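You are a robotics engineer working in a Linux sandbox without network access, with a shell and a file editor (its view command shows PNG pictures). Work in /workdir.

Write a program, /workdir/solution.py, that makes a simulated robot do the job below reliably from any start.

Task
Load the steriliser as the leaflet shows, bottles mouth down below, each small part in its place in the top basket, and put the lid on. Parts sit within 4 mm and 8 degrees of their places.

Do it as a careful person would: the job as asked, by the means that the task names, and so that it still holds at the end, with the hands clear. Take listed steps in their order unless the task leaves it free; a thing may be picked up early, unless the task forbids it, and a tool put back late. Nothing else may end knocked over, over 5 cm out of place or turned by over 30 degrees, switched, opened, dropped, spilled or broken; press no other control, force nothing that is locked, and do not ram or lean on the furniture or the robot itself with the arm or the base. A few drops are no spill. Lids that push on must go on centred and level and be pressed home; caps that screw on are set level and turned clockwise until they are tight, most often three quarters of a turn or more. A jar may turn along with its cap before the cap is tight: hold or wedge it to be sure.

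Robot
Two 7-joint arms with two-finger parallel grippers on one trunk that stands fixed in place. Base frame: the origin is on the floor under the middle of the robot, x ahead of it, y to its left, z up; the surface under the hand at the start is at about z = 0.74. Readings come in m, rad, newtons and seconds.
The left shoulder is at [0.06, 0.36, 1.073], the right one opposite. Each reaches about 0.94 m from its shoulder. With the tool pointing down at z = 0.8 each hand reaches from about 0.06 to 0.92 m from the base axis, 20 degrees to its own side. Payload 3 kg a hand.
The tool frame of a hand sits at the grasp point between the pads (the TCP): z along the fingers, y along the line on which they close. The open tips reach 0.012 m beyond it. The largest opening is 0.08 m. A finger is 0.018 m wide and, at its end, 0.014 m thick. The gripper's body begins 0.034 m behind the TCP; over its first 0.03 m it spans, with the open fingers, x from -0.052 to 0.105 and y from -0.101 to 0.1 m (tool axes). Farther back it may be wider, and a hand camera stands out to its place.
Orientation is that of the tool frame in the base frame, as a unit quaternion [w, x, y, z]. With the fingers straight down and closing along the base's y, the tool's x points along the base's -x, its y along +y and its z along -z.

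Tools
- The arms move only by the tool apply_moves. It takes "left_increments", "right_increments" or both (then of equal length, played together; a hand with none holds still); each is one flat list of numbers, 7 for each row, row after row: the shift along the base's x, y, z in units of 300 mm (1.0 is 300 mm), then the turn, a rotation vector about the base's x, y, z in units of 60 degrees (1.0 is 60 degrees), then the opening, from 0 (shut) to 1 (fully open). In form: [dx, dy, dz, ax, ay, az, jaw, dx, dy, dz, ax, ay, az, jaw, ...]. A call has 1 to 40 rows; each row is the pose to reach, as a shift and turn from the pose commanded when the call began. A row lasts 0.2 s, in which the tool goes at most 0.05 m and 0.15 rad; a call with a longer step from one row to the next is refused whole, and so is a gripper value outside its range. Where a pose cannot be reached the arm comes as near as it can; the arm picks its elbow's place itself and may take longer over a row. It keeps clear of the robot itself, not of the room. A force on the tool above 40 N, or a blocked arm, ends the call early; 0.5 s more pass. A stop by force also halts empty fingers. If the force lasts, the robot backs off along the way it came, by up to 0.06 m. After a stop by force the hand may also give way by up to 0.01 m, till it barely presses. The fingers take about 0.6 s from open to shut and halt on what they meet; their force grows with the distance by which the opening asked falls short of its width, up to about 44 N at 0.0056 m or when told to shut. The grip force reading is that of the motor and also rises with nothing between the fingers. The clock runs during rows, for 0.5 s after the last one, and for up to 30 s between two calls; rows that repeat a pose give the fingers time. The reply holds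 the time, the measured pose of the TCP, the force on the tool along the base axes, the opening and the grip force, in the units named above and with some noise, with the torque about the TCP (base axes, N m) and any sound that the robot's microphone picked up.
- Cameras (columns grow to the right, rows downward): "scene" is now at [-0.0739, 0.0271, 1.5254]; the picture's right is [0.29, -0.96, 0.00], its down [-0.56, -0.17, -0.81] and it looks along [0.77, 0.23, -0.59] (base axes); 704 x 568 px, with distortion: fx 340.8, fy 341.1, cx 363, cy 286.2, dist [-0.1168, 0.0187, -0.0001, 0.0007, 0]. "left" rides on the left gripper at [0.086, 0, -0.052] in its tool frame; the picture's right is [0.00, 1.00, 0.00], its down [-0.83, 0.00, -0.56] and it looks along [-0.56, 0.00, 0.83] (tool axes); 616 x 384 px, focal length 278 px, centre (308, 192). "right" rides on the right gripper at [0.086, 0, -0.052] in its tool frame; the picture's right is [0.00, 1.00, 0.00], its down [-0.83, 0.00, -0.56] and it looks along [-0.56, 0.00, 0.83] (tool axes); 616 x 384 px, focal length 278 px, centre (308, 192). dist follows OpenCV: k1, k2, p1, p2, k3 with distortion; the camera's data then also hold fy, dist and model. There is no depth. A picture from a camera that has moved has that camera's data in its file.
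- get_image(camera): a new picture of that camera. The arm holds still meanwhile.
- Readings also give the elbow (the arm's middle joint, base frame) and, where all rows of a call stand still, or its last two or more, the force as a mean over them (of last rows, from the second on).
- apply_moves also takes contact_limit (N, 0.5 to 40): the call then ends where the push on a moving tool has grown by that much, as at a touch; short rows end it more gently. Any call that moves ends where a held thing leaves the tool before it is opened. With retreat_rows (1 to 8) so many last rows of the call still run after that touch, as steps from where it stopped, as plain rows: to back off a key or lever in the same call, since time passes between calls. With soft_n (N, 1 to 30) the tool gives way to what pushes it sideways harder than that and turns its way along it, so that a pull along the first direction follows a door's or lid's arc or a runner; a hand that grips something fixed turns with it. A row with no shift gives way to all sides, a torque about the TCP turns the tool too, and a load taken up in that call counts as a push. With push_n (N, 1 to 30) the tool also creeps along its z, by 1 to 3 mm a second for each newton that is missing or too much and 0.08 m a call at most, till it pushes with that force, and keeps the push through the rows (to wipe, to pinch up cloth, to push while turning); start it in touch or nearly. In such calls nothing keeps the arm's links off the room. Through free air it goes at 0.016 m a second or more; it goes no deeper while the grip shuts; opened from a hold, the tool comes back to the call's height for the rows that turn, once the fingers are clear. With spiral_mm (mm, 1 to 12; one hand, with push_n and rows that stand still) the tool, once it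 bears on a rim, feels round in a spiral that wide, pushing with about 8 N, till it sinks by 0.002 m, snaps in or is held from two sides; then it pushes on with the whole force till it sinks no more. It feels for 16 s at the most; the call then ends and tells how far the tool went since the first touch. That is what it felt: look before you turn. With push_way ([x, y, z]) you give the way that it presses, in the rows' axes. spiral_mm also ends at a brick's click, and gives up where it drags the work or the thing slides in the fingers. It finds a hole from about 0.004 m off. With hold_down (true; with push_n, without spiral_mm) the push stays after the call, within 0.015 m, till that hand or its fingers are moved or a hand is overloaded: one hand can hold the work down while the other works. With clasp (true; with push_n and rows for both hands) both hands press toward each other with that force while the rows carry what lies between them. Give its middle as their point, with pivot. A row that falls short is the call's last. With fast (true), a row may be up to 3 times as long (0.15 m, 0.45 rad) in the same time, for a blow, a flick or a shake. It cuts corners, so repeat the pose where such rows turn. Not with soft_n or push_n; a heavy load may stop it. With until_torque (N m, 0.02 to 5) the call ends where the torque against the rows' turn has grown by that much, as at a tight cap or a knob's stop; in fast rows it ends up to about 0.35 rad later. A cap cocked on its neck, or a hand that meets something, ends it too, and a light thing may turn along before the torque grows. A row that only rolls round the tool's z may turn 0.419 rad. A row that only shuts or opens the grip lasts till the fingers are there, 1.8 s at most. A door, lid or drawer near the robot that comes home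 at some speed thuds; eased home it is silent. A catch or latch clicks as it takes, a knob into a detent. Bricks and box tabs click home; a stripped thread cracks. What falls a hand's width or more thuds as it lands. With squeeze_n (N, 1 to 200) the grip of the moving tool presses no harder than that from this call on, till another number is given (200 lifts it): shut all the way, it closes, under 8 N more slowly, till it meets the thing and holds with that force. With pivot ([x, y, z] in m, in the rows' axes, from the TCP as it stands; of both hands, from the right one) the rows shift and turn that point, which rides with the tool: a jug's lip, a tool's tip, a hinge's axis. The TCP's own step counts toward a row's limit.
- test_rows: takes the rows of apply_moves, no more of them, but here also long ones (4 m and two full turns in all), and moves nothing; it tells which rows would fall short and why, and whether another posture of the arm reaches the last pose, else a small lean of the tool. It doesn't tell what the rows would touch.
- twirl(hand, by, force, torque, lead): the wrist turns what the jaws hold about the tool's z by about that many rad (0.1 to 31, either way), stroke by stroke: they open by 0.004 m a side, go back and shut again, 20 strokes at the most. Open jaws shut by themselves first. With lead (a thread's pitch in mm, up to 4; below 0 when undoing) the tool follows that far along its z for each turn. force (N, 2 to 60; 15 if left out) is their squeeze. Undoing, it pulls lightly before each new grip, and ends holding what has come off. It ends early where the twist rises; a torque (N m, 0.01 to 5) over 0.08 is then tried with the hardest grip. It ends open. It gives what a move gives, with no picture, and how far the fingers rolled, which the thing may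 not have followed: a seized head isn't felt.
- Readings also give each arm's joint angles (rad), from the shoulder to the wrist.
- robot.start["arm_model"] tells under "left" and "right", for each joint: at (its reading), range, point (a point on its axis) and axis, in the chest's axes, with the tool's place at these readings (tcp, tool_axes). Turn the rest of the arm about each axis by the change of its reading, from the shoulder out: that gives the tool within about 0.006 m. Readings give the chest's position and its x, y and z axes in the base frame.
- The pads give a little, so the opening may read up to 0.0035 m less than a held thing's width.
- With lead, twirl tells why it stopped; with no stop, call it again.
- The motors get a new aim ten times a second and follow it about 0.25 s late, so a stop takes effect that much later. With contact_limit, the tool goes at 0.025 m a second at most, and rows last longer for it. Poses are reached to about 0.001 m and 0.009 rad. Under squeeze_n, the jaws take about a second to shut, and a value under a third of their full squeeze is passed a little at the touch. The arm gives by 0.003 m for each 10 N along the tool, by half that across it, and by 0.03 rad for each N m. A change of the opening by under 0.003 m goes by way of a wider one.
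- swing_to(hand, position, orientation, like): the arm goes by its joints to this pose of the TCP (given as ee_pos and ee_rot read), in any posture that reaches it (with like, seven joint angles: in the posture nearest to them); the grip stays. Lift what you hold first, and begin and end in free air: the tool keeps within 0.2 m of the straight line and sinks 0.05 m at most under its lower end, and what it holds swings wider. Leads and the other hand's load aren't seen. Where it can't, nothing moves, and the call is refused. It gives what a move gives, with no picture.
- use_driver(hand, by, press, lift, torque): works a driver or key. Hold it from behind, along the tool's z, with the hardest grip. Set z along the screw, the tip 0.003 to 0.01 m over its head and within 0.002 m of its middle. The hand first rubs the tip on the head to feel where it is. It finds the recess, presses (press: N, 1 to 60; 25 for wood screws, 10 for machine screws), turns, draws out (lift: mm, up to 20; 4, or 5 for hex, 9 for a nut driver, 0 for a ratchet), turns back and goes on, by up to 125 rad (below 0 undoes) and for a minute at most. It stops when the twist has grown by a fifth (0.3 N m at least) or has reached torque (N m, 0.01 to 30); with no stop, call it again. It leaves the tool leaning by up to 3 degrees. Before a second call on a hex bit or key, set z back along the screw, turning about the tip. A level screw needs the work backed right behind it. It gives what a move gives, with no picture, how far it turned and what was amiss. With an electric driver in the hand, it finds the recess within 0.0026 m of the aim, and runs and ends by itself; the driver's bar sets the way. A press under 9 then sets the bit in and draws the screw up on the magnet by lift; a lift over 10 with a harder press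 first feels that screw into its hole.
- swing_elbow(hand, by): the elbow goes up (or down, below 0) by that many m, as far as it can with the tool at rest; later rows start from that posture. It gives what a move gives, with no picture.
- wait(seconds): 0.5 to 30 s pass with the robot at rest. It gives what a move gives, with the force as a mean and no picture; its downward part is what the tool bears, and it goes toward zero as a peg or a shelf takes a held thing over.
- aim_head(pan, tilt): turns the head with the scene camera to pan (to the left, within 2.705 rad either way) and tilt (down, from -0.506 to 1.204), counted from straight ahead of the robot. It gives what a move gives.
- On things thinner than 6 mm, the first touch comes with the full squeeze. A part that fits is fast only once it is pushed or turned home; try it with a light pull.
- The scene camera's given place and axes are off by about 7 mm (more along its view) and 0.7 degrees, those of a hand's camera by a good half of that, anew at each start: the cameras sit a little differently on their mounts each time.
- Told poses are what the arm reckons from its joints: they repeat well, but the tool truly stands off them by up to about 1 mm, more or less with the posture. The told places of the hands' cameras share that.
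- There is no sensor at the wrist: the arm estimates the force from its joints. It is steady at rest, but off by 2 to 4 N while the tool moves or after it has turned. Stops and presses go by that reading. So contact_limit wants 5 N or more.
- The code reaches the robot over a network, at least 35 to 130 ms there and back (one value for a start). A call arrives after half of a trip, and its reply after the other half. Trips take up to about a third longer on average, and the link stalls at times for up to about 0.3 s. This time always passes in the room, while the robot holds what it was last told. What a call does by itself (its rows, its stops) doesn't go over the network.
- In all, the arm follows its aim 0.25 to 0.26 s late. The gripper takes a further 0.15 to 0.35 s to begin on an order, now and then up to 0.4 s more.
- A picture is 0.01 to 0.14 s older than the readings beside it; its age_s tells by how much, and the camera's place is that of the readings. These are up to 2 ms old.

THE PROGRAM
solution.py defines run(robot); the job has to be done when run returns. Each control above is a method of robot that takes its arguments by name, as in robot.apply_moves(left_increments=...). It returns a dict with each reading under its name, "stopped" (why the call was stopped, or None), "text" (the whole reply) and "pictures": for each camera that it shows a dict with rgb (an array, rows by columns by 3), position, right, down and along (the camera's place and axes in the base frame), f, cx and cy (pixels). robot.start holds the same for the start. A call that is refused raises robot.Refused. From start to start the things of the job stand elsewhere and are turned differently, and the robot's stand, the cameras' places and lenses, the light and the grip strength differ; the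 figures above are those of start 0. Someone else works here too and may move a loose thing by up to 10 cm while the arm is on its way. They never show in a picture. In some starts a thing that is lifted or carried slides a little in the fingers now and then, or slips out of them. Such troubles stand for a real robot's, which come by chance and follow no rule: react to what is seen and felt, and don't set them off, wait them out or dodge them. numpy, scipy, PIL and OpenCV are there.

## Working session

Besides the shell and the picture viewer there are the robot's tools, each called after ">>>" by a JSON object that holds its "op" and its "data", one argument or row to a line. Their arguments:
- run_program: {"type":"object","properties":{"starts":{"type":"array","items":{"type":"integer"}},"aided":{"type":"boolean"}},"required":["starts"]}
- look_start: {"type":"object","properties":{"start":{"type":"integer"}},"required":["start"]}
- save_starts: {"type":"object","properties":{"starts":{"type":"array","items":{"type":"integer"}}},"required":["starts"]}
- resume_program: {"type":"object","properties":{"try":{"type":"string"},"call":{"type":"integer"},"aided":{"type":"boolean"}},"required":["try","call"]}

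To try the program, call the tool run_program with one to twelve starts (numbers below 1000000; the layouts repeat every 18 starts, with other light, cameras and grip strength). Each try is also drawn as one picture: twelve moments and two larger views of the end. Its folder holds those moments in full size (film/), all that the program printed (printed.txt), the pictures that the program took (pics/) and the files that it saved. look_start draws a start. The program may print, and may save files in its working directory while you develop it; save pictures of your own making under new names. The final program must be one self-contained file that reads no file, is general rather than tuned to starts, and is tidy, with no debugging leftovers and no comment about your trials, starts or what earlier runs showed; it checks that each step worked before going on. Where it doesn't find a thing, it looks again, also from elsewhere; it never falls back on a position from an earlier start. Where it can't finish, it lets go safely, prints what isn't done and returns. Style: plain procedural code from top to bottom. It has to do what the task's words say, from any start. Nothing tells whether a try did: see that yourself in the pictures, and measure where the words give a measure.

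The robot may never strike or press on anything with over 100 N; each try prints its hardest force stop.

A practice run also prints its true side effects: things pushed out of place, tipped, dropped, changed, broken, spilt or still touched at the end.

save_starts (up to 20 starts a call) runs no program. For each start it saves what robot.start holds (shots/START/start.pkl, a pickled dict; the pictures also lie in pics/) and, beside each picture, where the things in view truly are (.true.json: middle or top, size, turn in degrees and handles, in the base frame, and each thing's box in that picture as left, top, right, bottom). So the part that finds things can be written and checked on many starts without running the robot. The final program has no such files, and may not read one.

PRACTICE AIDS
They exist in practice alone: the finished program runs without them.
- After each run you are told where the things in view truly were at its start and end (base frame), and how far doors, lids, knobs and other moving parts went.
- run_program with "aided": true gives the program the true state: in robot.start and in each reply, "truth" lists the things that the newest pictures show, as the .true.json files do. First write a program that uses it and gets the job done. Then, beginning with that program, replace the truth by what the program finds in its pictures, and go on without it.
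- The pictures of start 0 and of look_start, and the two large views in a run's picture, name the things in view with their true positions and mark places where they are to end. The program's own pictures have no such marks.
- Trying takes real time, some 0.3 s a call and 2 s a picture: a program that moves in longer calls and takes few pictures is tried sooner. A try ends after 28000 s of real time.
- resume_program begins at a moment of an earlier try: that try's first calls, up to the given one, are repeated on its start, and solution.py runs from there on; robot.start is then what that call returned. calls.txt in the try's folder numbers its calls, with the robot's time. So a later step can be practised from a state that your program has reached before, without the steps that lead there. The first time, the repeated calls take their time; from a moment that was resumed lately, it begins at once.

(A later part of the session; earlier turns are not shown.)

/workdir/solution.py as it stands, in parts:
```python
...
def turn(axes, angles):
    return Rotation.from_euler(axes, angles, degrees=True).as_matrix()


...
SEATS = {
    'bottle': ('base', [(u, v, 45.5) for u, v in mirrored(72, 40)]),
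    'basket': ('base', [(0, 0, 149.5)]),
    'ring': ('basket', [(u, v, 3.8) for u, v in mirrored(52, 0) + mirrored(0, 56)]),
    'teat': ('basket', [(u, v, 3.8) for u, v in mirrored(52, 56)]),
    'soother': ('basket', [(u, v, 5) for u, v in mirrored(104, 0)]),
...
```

View /tmp/a.png

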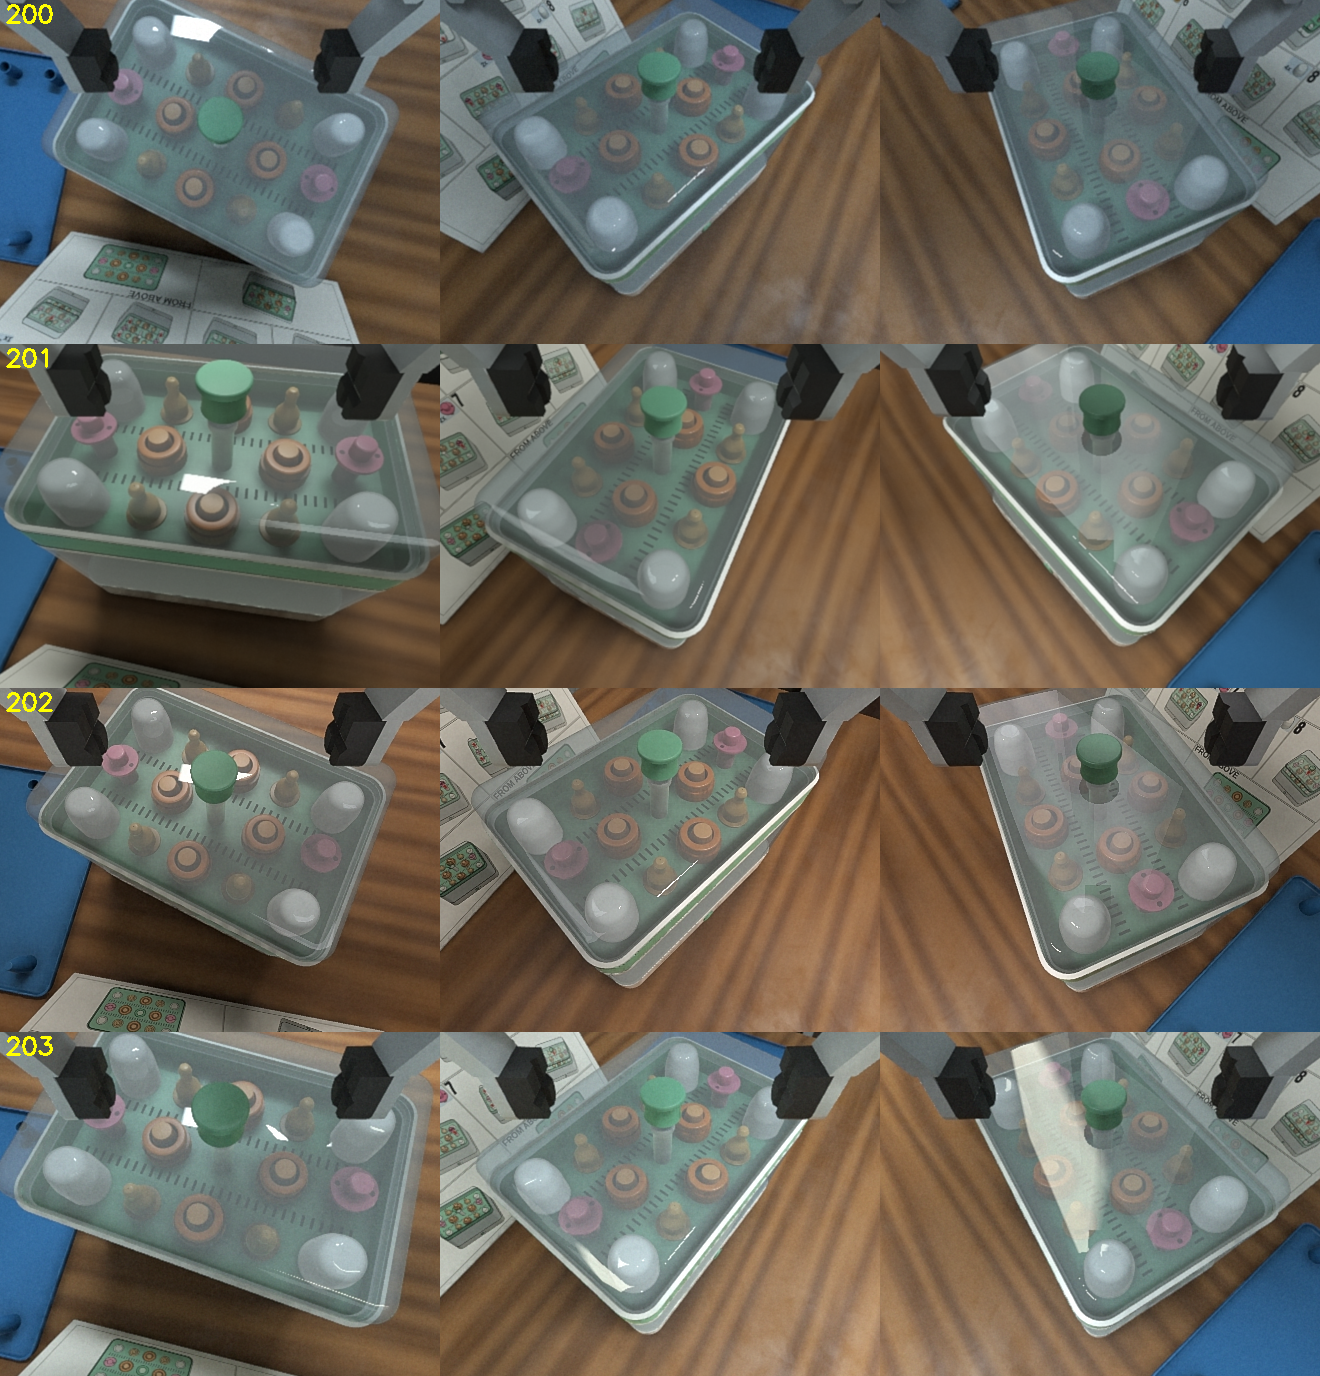

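View /tmp/b.png

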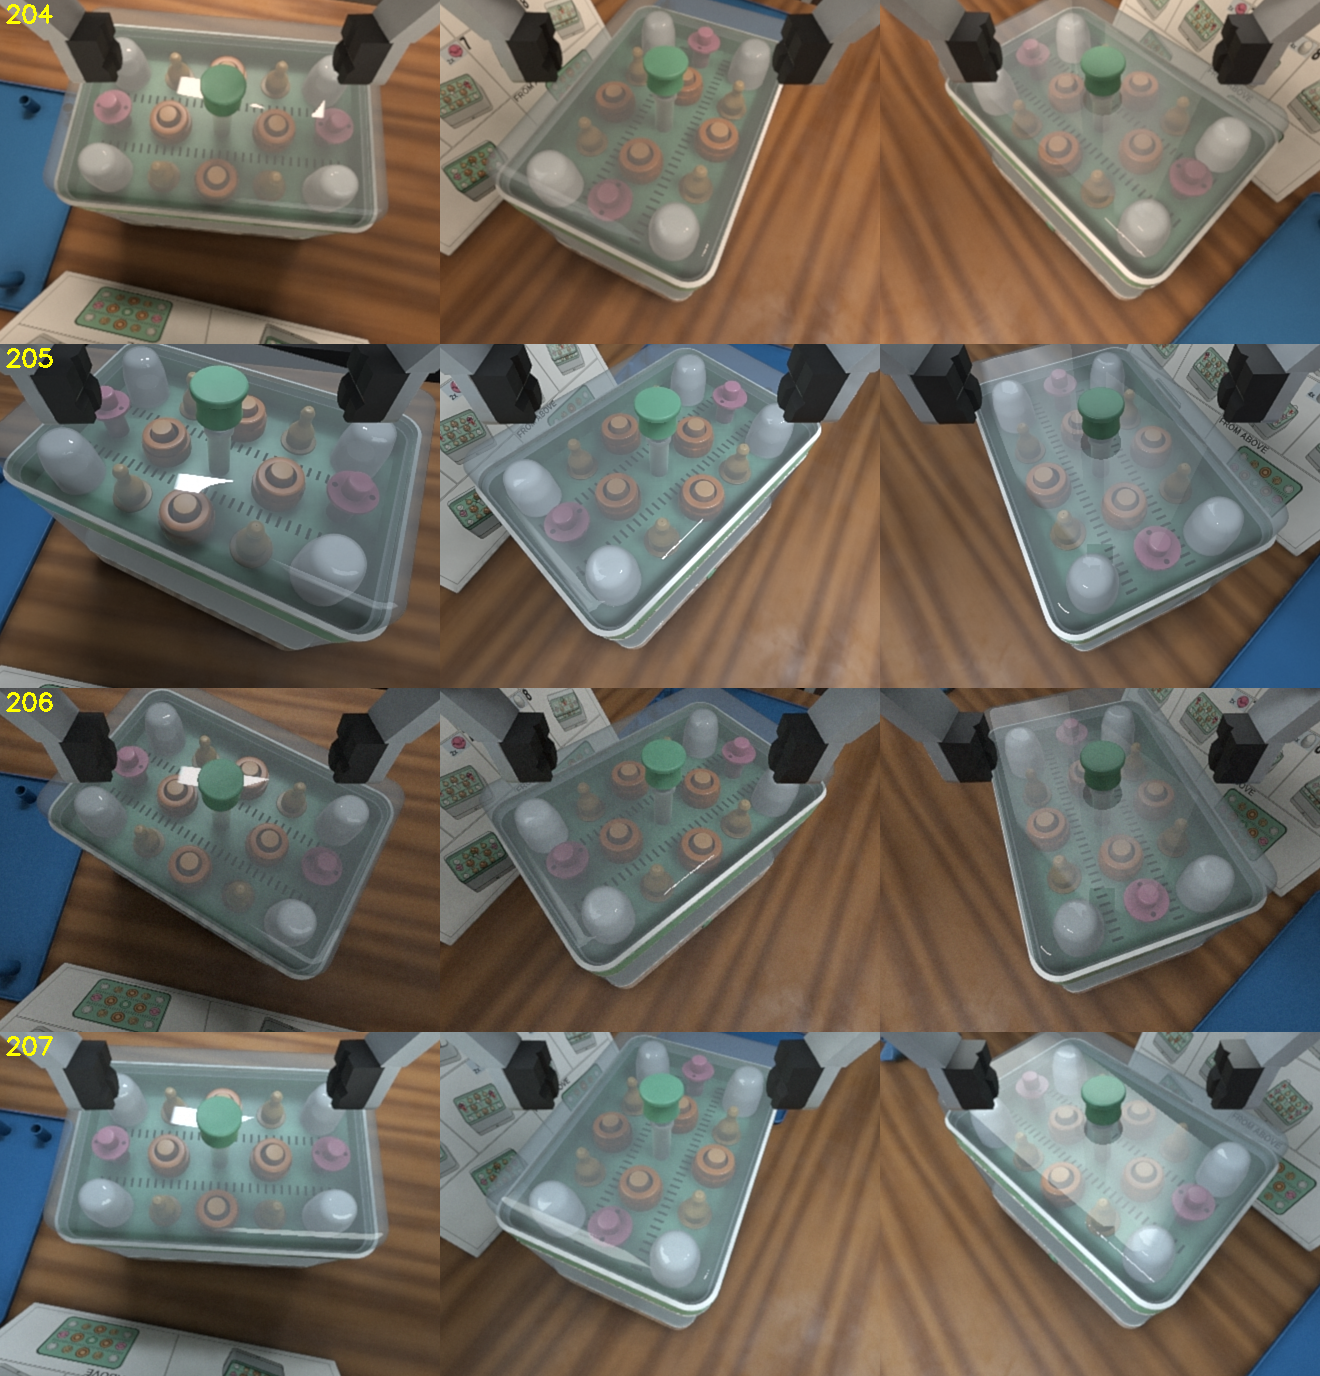

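View /tmp/c.png

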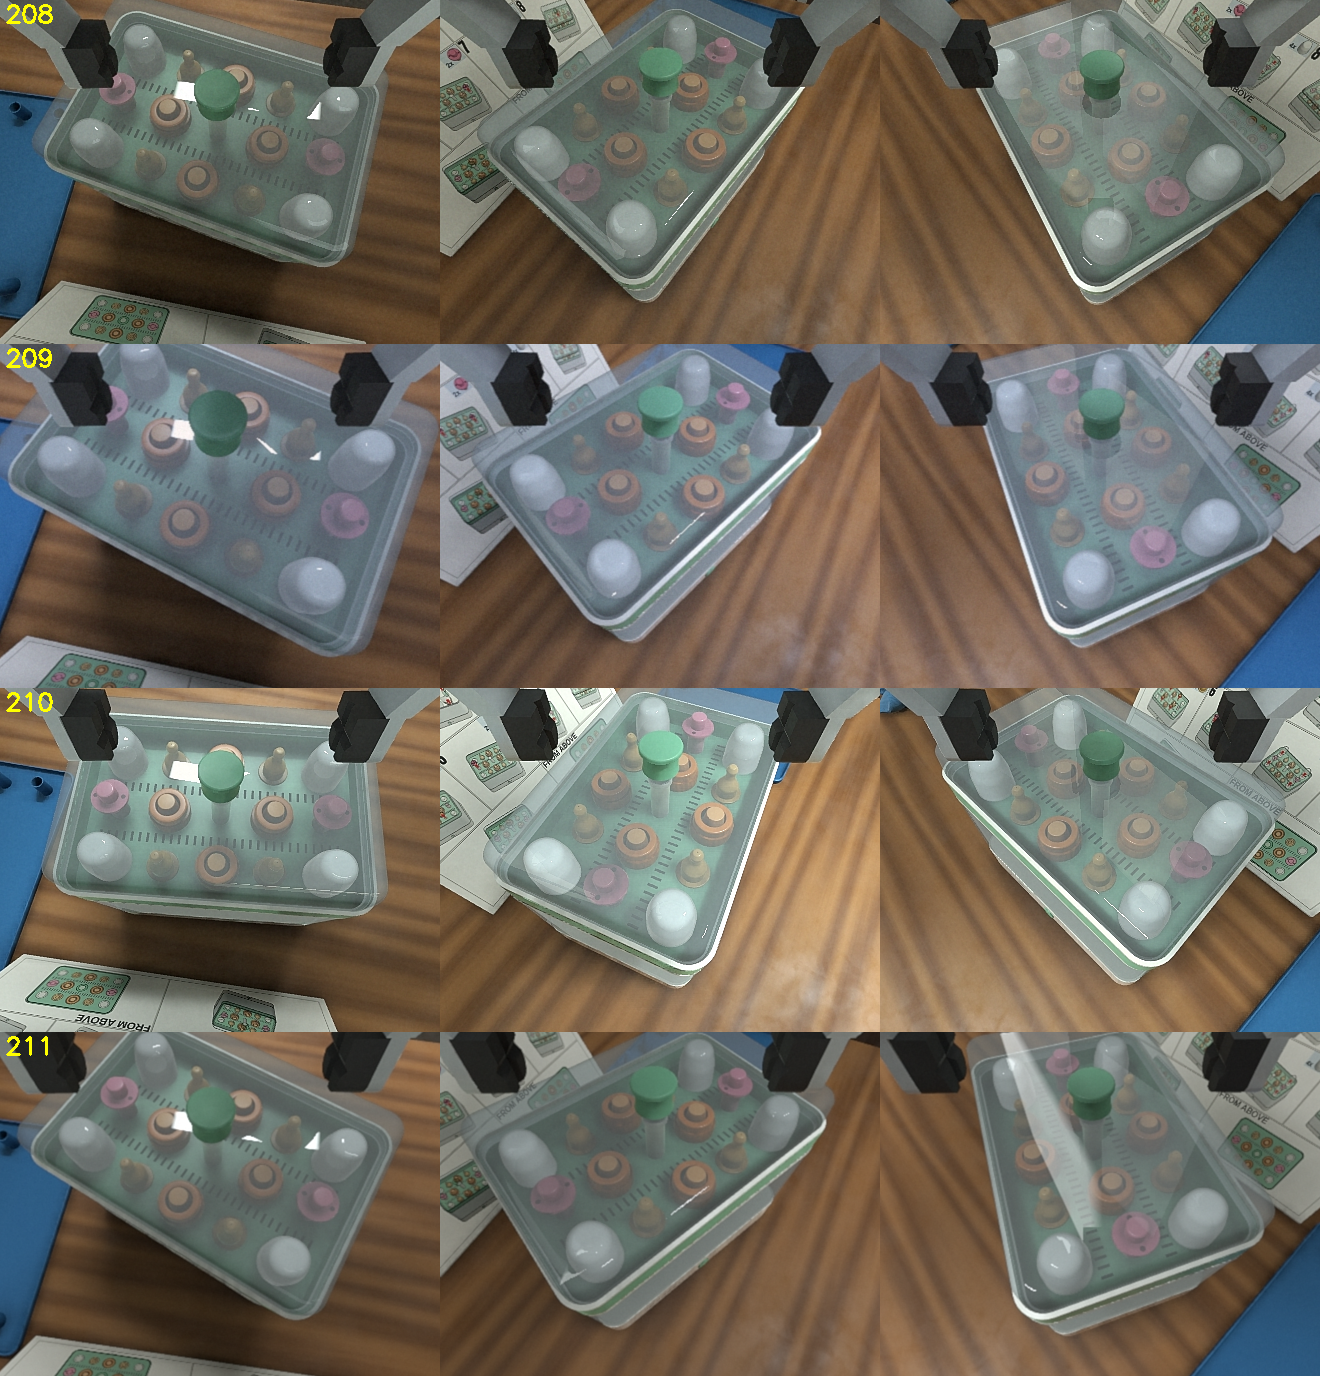

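```bash
cd /workdir && cat > dev/ends21.txt <<'E'
200 680 123 -107 b621,65 h657,238 r666,74 t641,190 b698,42 h702,7 r735,107 t718,56 h596,39 r627,138 t612,88 h763,207 r695,173 t748,157 s649,23
201 617 31 -87 b581,-43 h565,-76 r561,29 t564,-23 b661,-39 h677,-69 r614,84 t557,81 b653,106 h555,133 r672,34 t676,-17 b573,101 h666,138 r619,-20
202 634 19 -107 b575,-40 h550,-66 r618,-30 t595,84 b651,-61 h658,-98 r688,2 t672,-47 h610,134 r649,68 t566,-16 h718,102 r582,34 t703,52 s604,-82
203 661 76 -99 b612,11 h590,-18 r609,84 t615,137 b690,-2 h733,170 r670,128 t710,15 h623,188 r718,67 t599,33 h701,-36 r655,25 t725,118 s645,-26
204 656 88 -85 b623,13 h703,198 r661,37 t605,32 b702,20 h610,-20 r651,141 t707,145 h721,-10 r713,94 t595,136 h592,186 r600,83 t717,42 s665,-15
205 612 62 -106 b555,3 h587,176 r599,12 t682,97 h532,-25 r668,46 t545,26 h639,-53 r627,112 t653,-4 b632,-19 h695,146 r560,75 t572,127 s640,161
206 627 48 -111 b565,-6 h537,-30 r608,-2 t557,19 b639,-35 h642,-69 r680,27 t661,-20 b616,129 h610,163 r645,96 t593,117 b691,101 h716,125 r574,68
207 634 96 -83 b603,21 h677,206 r642,45 t697,52 b683,30 h591,-13 r629,147 t586,38 h702,0 r691,103 t573,142 b587,163 h568,193 r580,90 s647,-7
208 654 97 -100 b602,32 h728,189 r646,45 t700,35 b681,19 h617,208 r710,86 t718,137 h580,3 r663,147 t590,55 h690,-16 r600,106 t609,157 s636,-7
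209 663 123 -107 h639,238 r648,73 t595,89 b680,42 h746,206 r718,106 t733,156 h580,39 r679,172 t702,57 h687,6 r609,139 t625,189 s632,23 s693,222
210 635 92 -84 b604,16 h680,201 r580,86 t573,138 b683,25 h590,-18 r630,143 t697,45 h701,-6 r691,98 t586,34 h568,189 r641,40 t685,149 s646,-13
211 651 100 -112 b587,48 h638,217 r633,52 t620,170 b661,18 h742,175 r705,79 t685,31 b642,182 h561,24 r672,149 t582,73 h665,-17 r601,121 t724,127
E
cat > dev/endcheck.py <<'E'
import sys; sys.path.insert(0,'/workdir')
from solution import *
K={'b':'bottle','h':'hood','r':'ring','t':'teat','s':'soother'}
for l in open(sys.argv[1]):
    w=l.split(); c=np.array(w[1:3],float); R=turn('z',float(w[3]))[:2,:2]; e={}
    for x in w[4:]:
        p=(np.array(x[1:].split(','),float)-c)@R
        e.setdefault(x[0],[]).append(min(np.linalg.norm(p-s[:2]) for s in np.array(SEATS[K[x[0]]][1])))
    print(w[0],' '.join('%s(%d) %.1f'%(k,len(v),max(v)) for k,v in sorted(e.items())))
E
python3 dev/endcheck.py dev/ends21.txt; cat runs/021_start211/printed.txt; ls runs/021_start211/pics/*.png | xargs -n1 basename | tr '\n' ' '
```

```text
200 b(2) 0.9 h(4) 1.3 r(4) 1.5 s(1) 0.8 t(4) 1.8
201 b(4) 1.0 h(4) 1.7 r(4) 1.2 t(3) 1.7
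202 b(2) 1.9 h(4) 1.9 r(4) 2.1 s(1) 1.6 t(4) 1.8
203 b(2) 1.8 h(4) 1.2 r(4) 3.4 s(1) 0.8 t(4) 2.0
204 b(2) 0.6 h(4) 1.5 r(4) 1.7 s(1) 0.6 t(4) 1.3
205 b(2) 1.6 h(4) 3.5 r(4) 3.0 s(1) 1.2 t(4) 1.9
206 b(4) 1.6 h(4) 2.9 r(4) 1.5 t(3) 1.1
207 b(3) 1.5 h(4) 2.3 r(4) 1.8 s(1) 0.4 t(3) 1.5
208 b(2) 1.0 h(4) 1.5 r(4) 1.5 s(1) 1.6 t(4) 1.5
209 b(1) 0.5 h(4) 1.4 r(4) 1.6 s(2) 0.8 t(4) 1.3
210 b(2) 1.3 h(4) 0.7 r(4) 0.8 s(1) 1.6 t(4) 1.4
211 b(3) 1.1 h(4) 1.1 r(4) 2.1 t(4) 2.4
Looking again: a bottle does not show on its seat
Looking again: a bottle does not show on its seat
Looking again: a teat is no longer where it was
The steriliser is loaded and its lid is on.
000_left.png 000_right.png 000_scene.png 002_left.png 004_right.png 008_right.png 011_right.png 014_right.png 017_right.png 022_left.png 025_left.png 029_left.png 032_left.png 036_right.png 042_right.png 047_right.png 050_right.png 055_right.png 060_right.png 064_right.png 069_right.png 074_left.png 077_left.png 079_left.png 083_right.png 088_right.png 093_right.png 095_right.png 100_right.png 105_right.png 109_right.png 114_right.png 119_left.png 121_left.png 123_left.png 127_left.png 129_left.png 131_left.png 134_left.png 138_left.png 142_left.png 146_left.png 148_left.png 150_left.png 154_right.png 158_right.png 163_right.png 165_right.png 169_right.png 174_right.png 176_right.png 180_right.png 185_right.png 187_right.png 191_right.png 196_right.png 198_right.png 200_right.png 202_right.png 205_right.png 207_right.png 211_right.png 216_right.png 218_right.png 222_right.png 227_right.png 229_right.png 233_right.png 237_right.png 240_right.png 244_right.png 248_right.png 250_right.png 255_right.png 259_right.png 261_right.png 265_right.png 269_right.png 272_right.png 276_right.png 280_right.png 282_right.png 286_right.png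 291_right.png 293_right.png 297_right.png 301_right.png 303_right.png 308_right.png 312_right.png 316_left.png 318_left.png 321_left.png 324_left.png 328_left.png 332_left.png 334_left.png 337_left.png 339_left.png 
```

```bash
cd /workdir && python3 - <<'E'
import cv2,numpy as np
d='runs/021_start211/pics/'
names=['047_right','069_right','079_left','093_right','114_right','123_left','198_right','205_right','207_right']
t=[]
for n in names:
    im=cv2.rotate(cv2.imread(d+n+'.png'),cv2.ROTATE_180)[0:340,68:548].copy(); cv2.putText(im,n,(5,22),0,0.7,(0,255,255),2); t.append(im)
cv2.imwrite('/tmp/a.png',np.vstack([np.hstack(t[i:i+3]) for i in (0,3,6)]))
E
```

```text
(no output)
```

View /tmp/a.png

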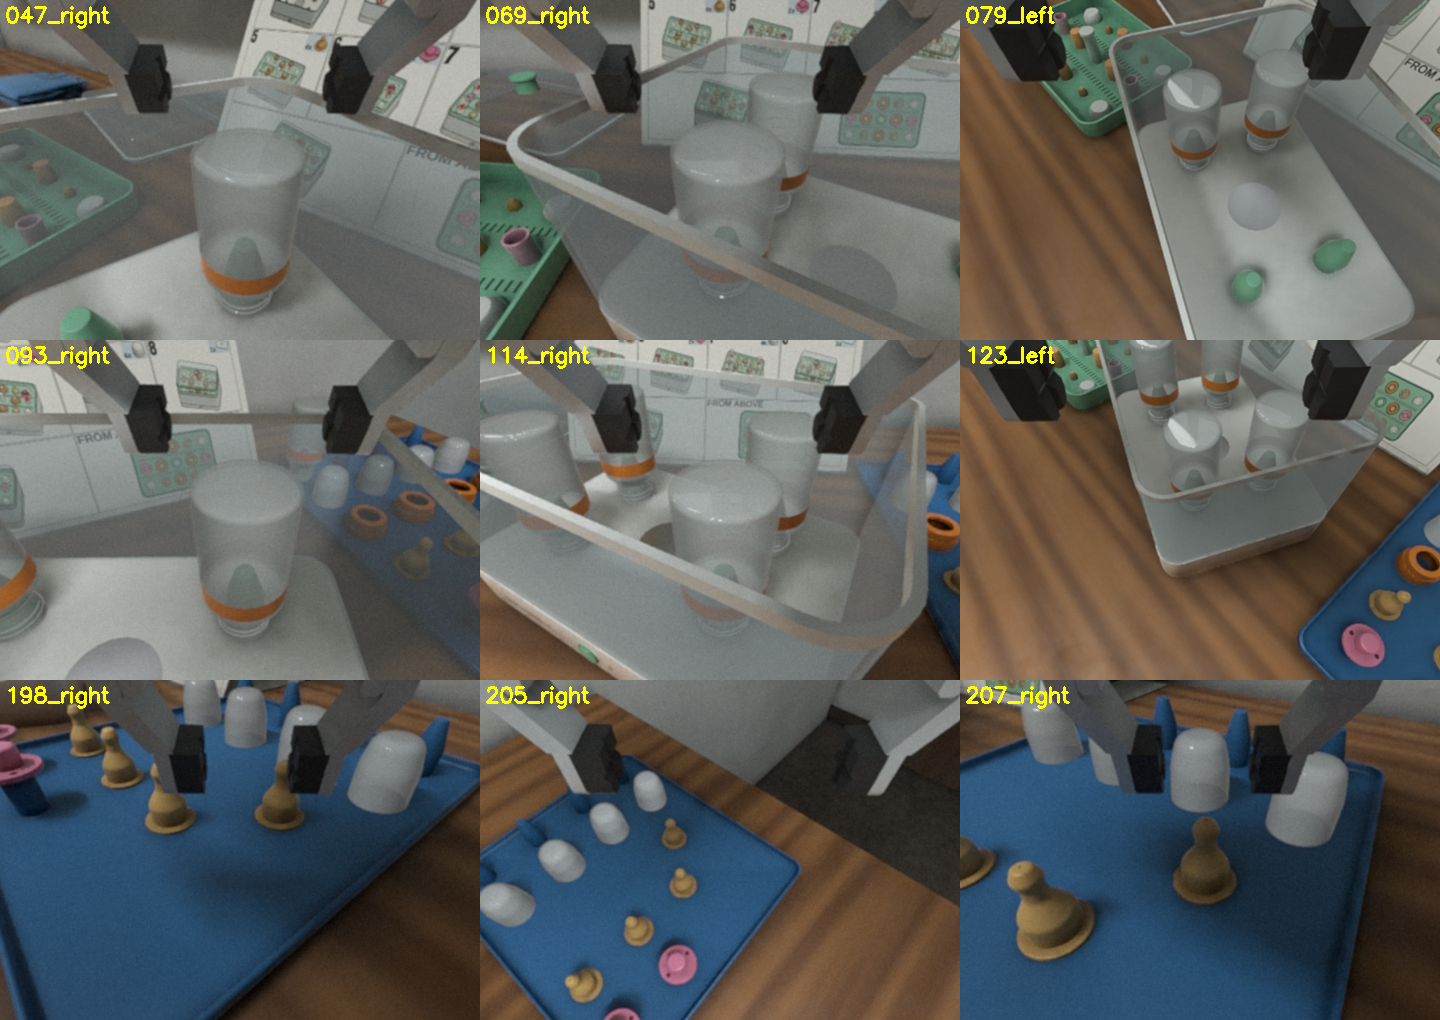

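```bash
cd /workdir && cat > dev/bottles.py <<'E'
# the look at the bottles just before the basket is fetched
import sys,glob,cv2,numpy as np
t=[]
for d in sorted(glob.glob('/workdir/runs/%03d_*'%int(sys.argv[1]))):
    ps=sorted(glob.glob(d+'/pics/*.png'))[13:]; s=''.join(p.split('_')[-1][0] for p in ps)
    i=s.find('l'*9); i=i+1 if i>=0 else s.find('lll')-2
    im=cv2.rotate(cv2.imread(ps[i]),cv2.ROTATE_180)[0:320,128:488].copy(); cv2.putText(im,d.split('start')[-1],(5,22),0,0.7,(0,255,255),2); t.append(im)
while len(t)%4: t.append(t[0]*0)
cv2.imwrite('/tmp/a.png',np.vstack([np.hstack(t[i:i+4]) for i in range(0,len(t),4)]))
E
python3 dev/bottles.py 21
```

```text
(no output)
```

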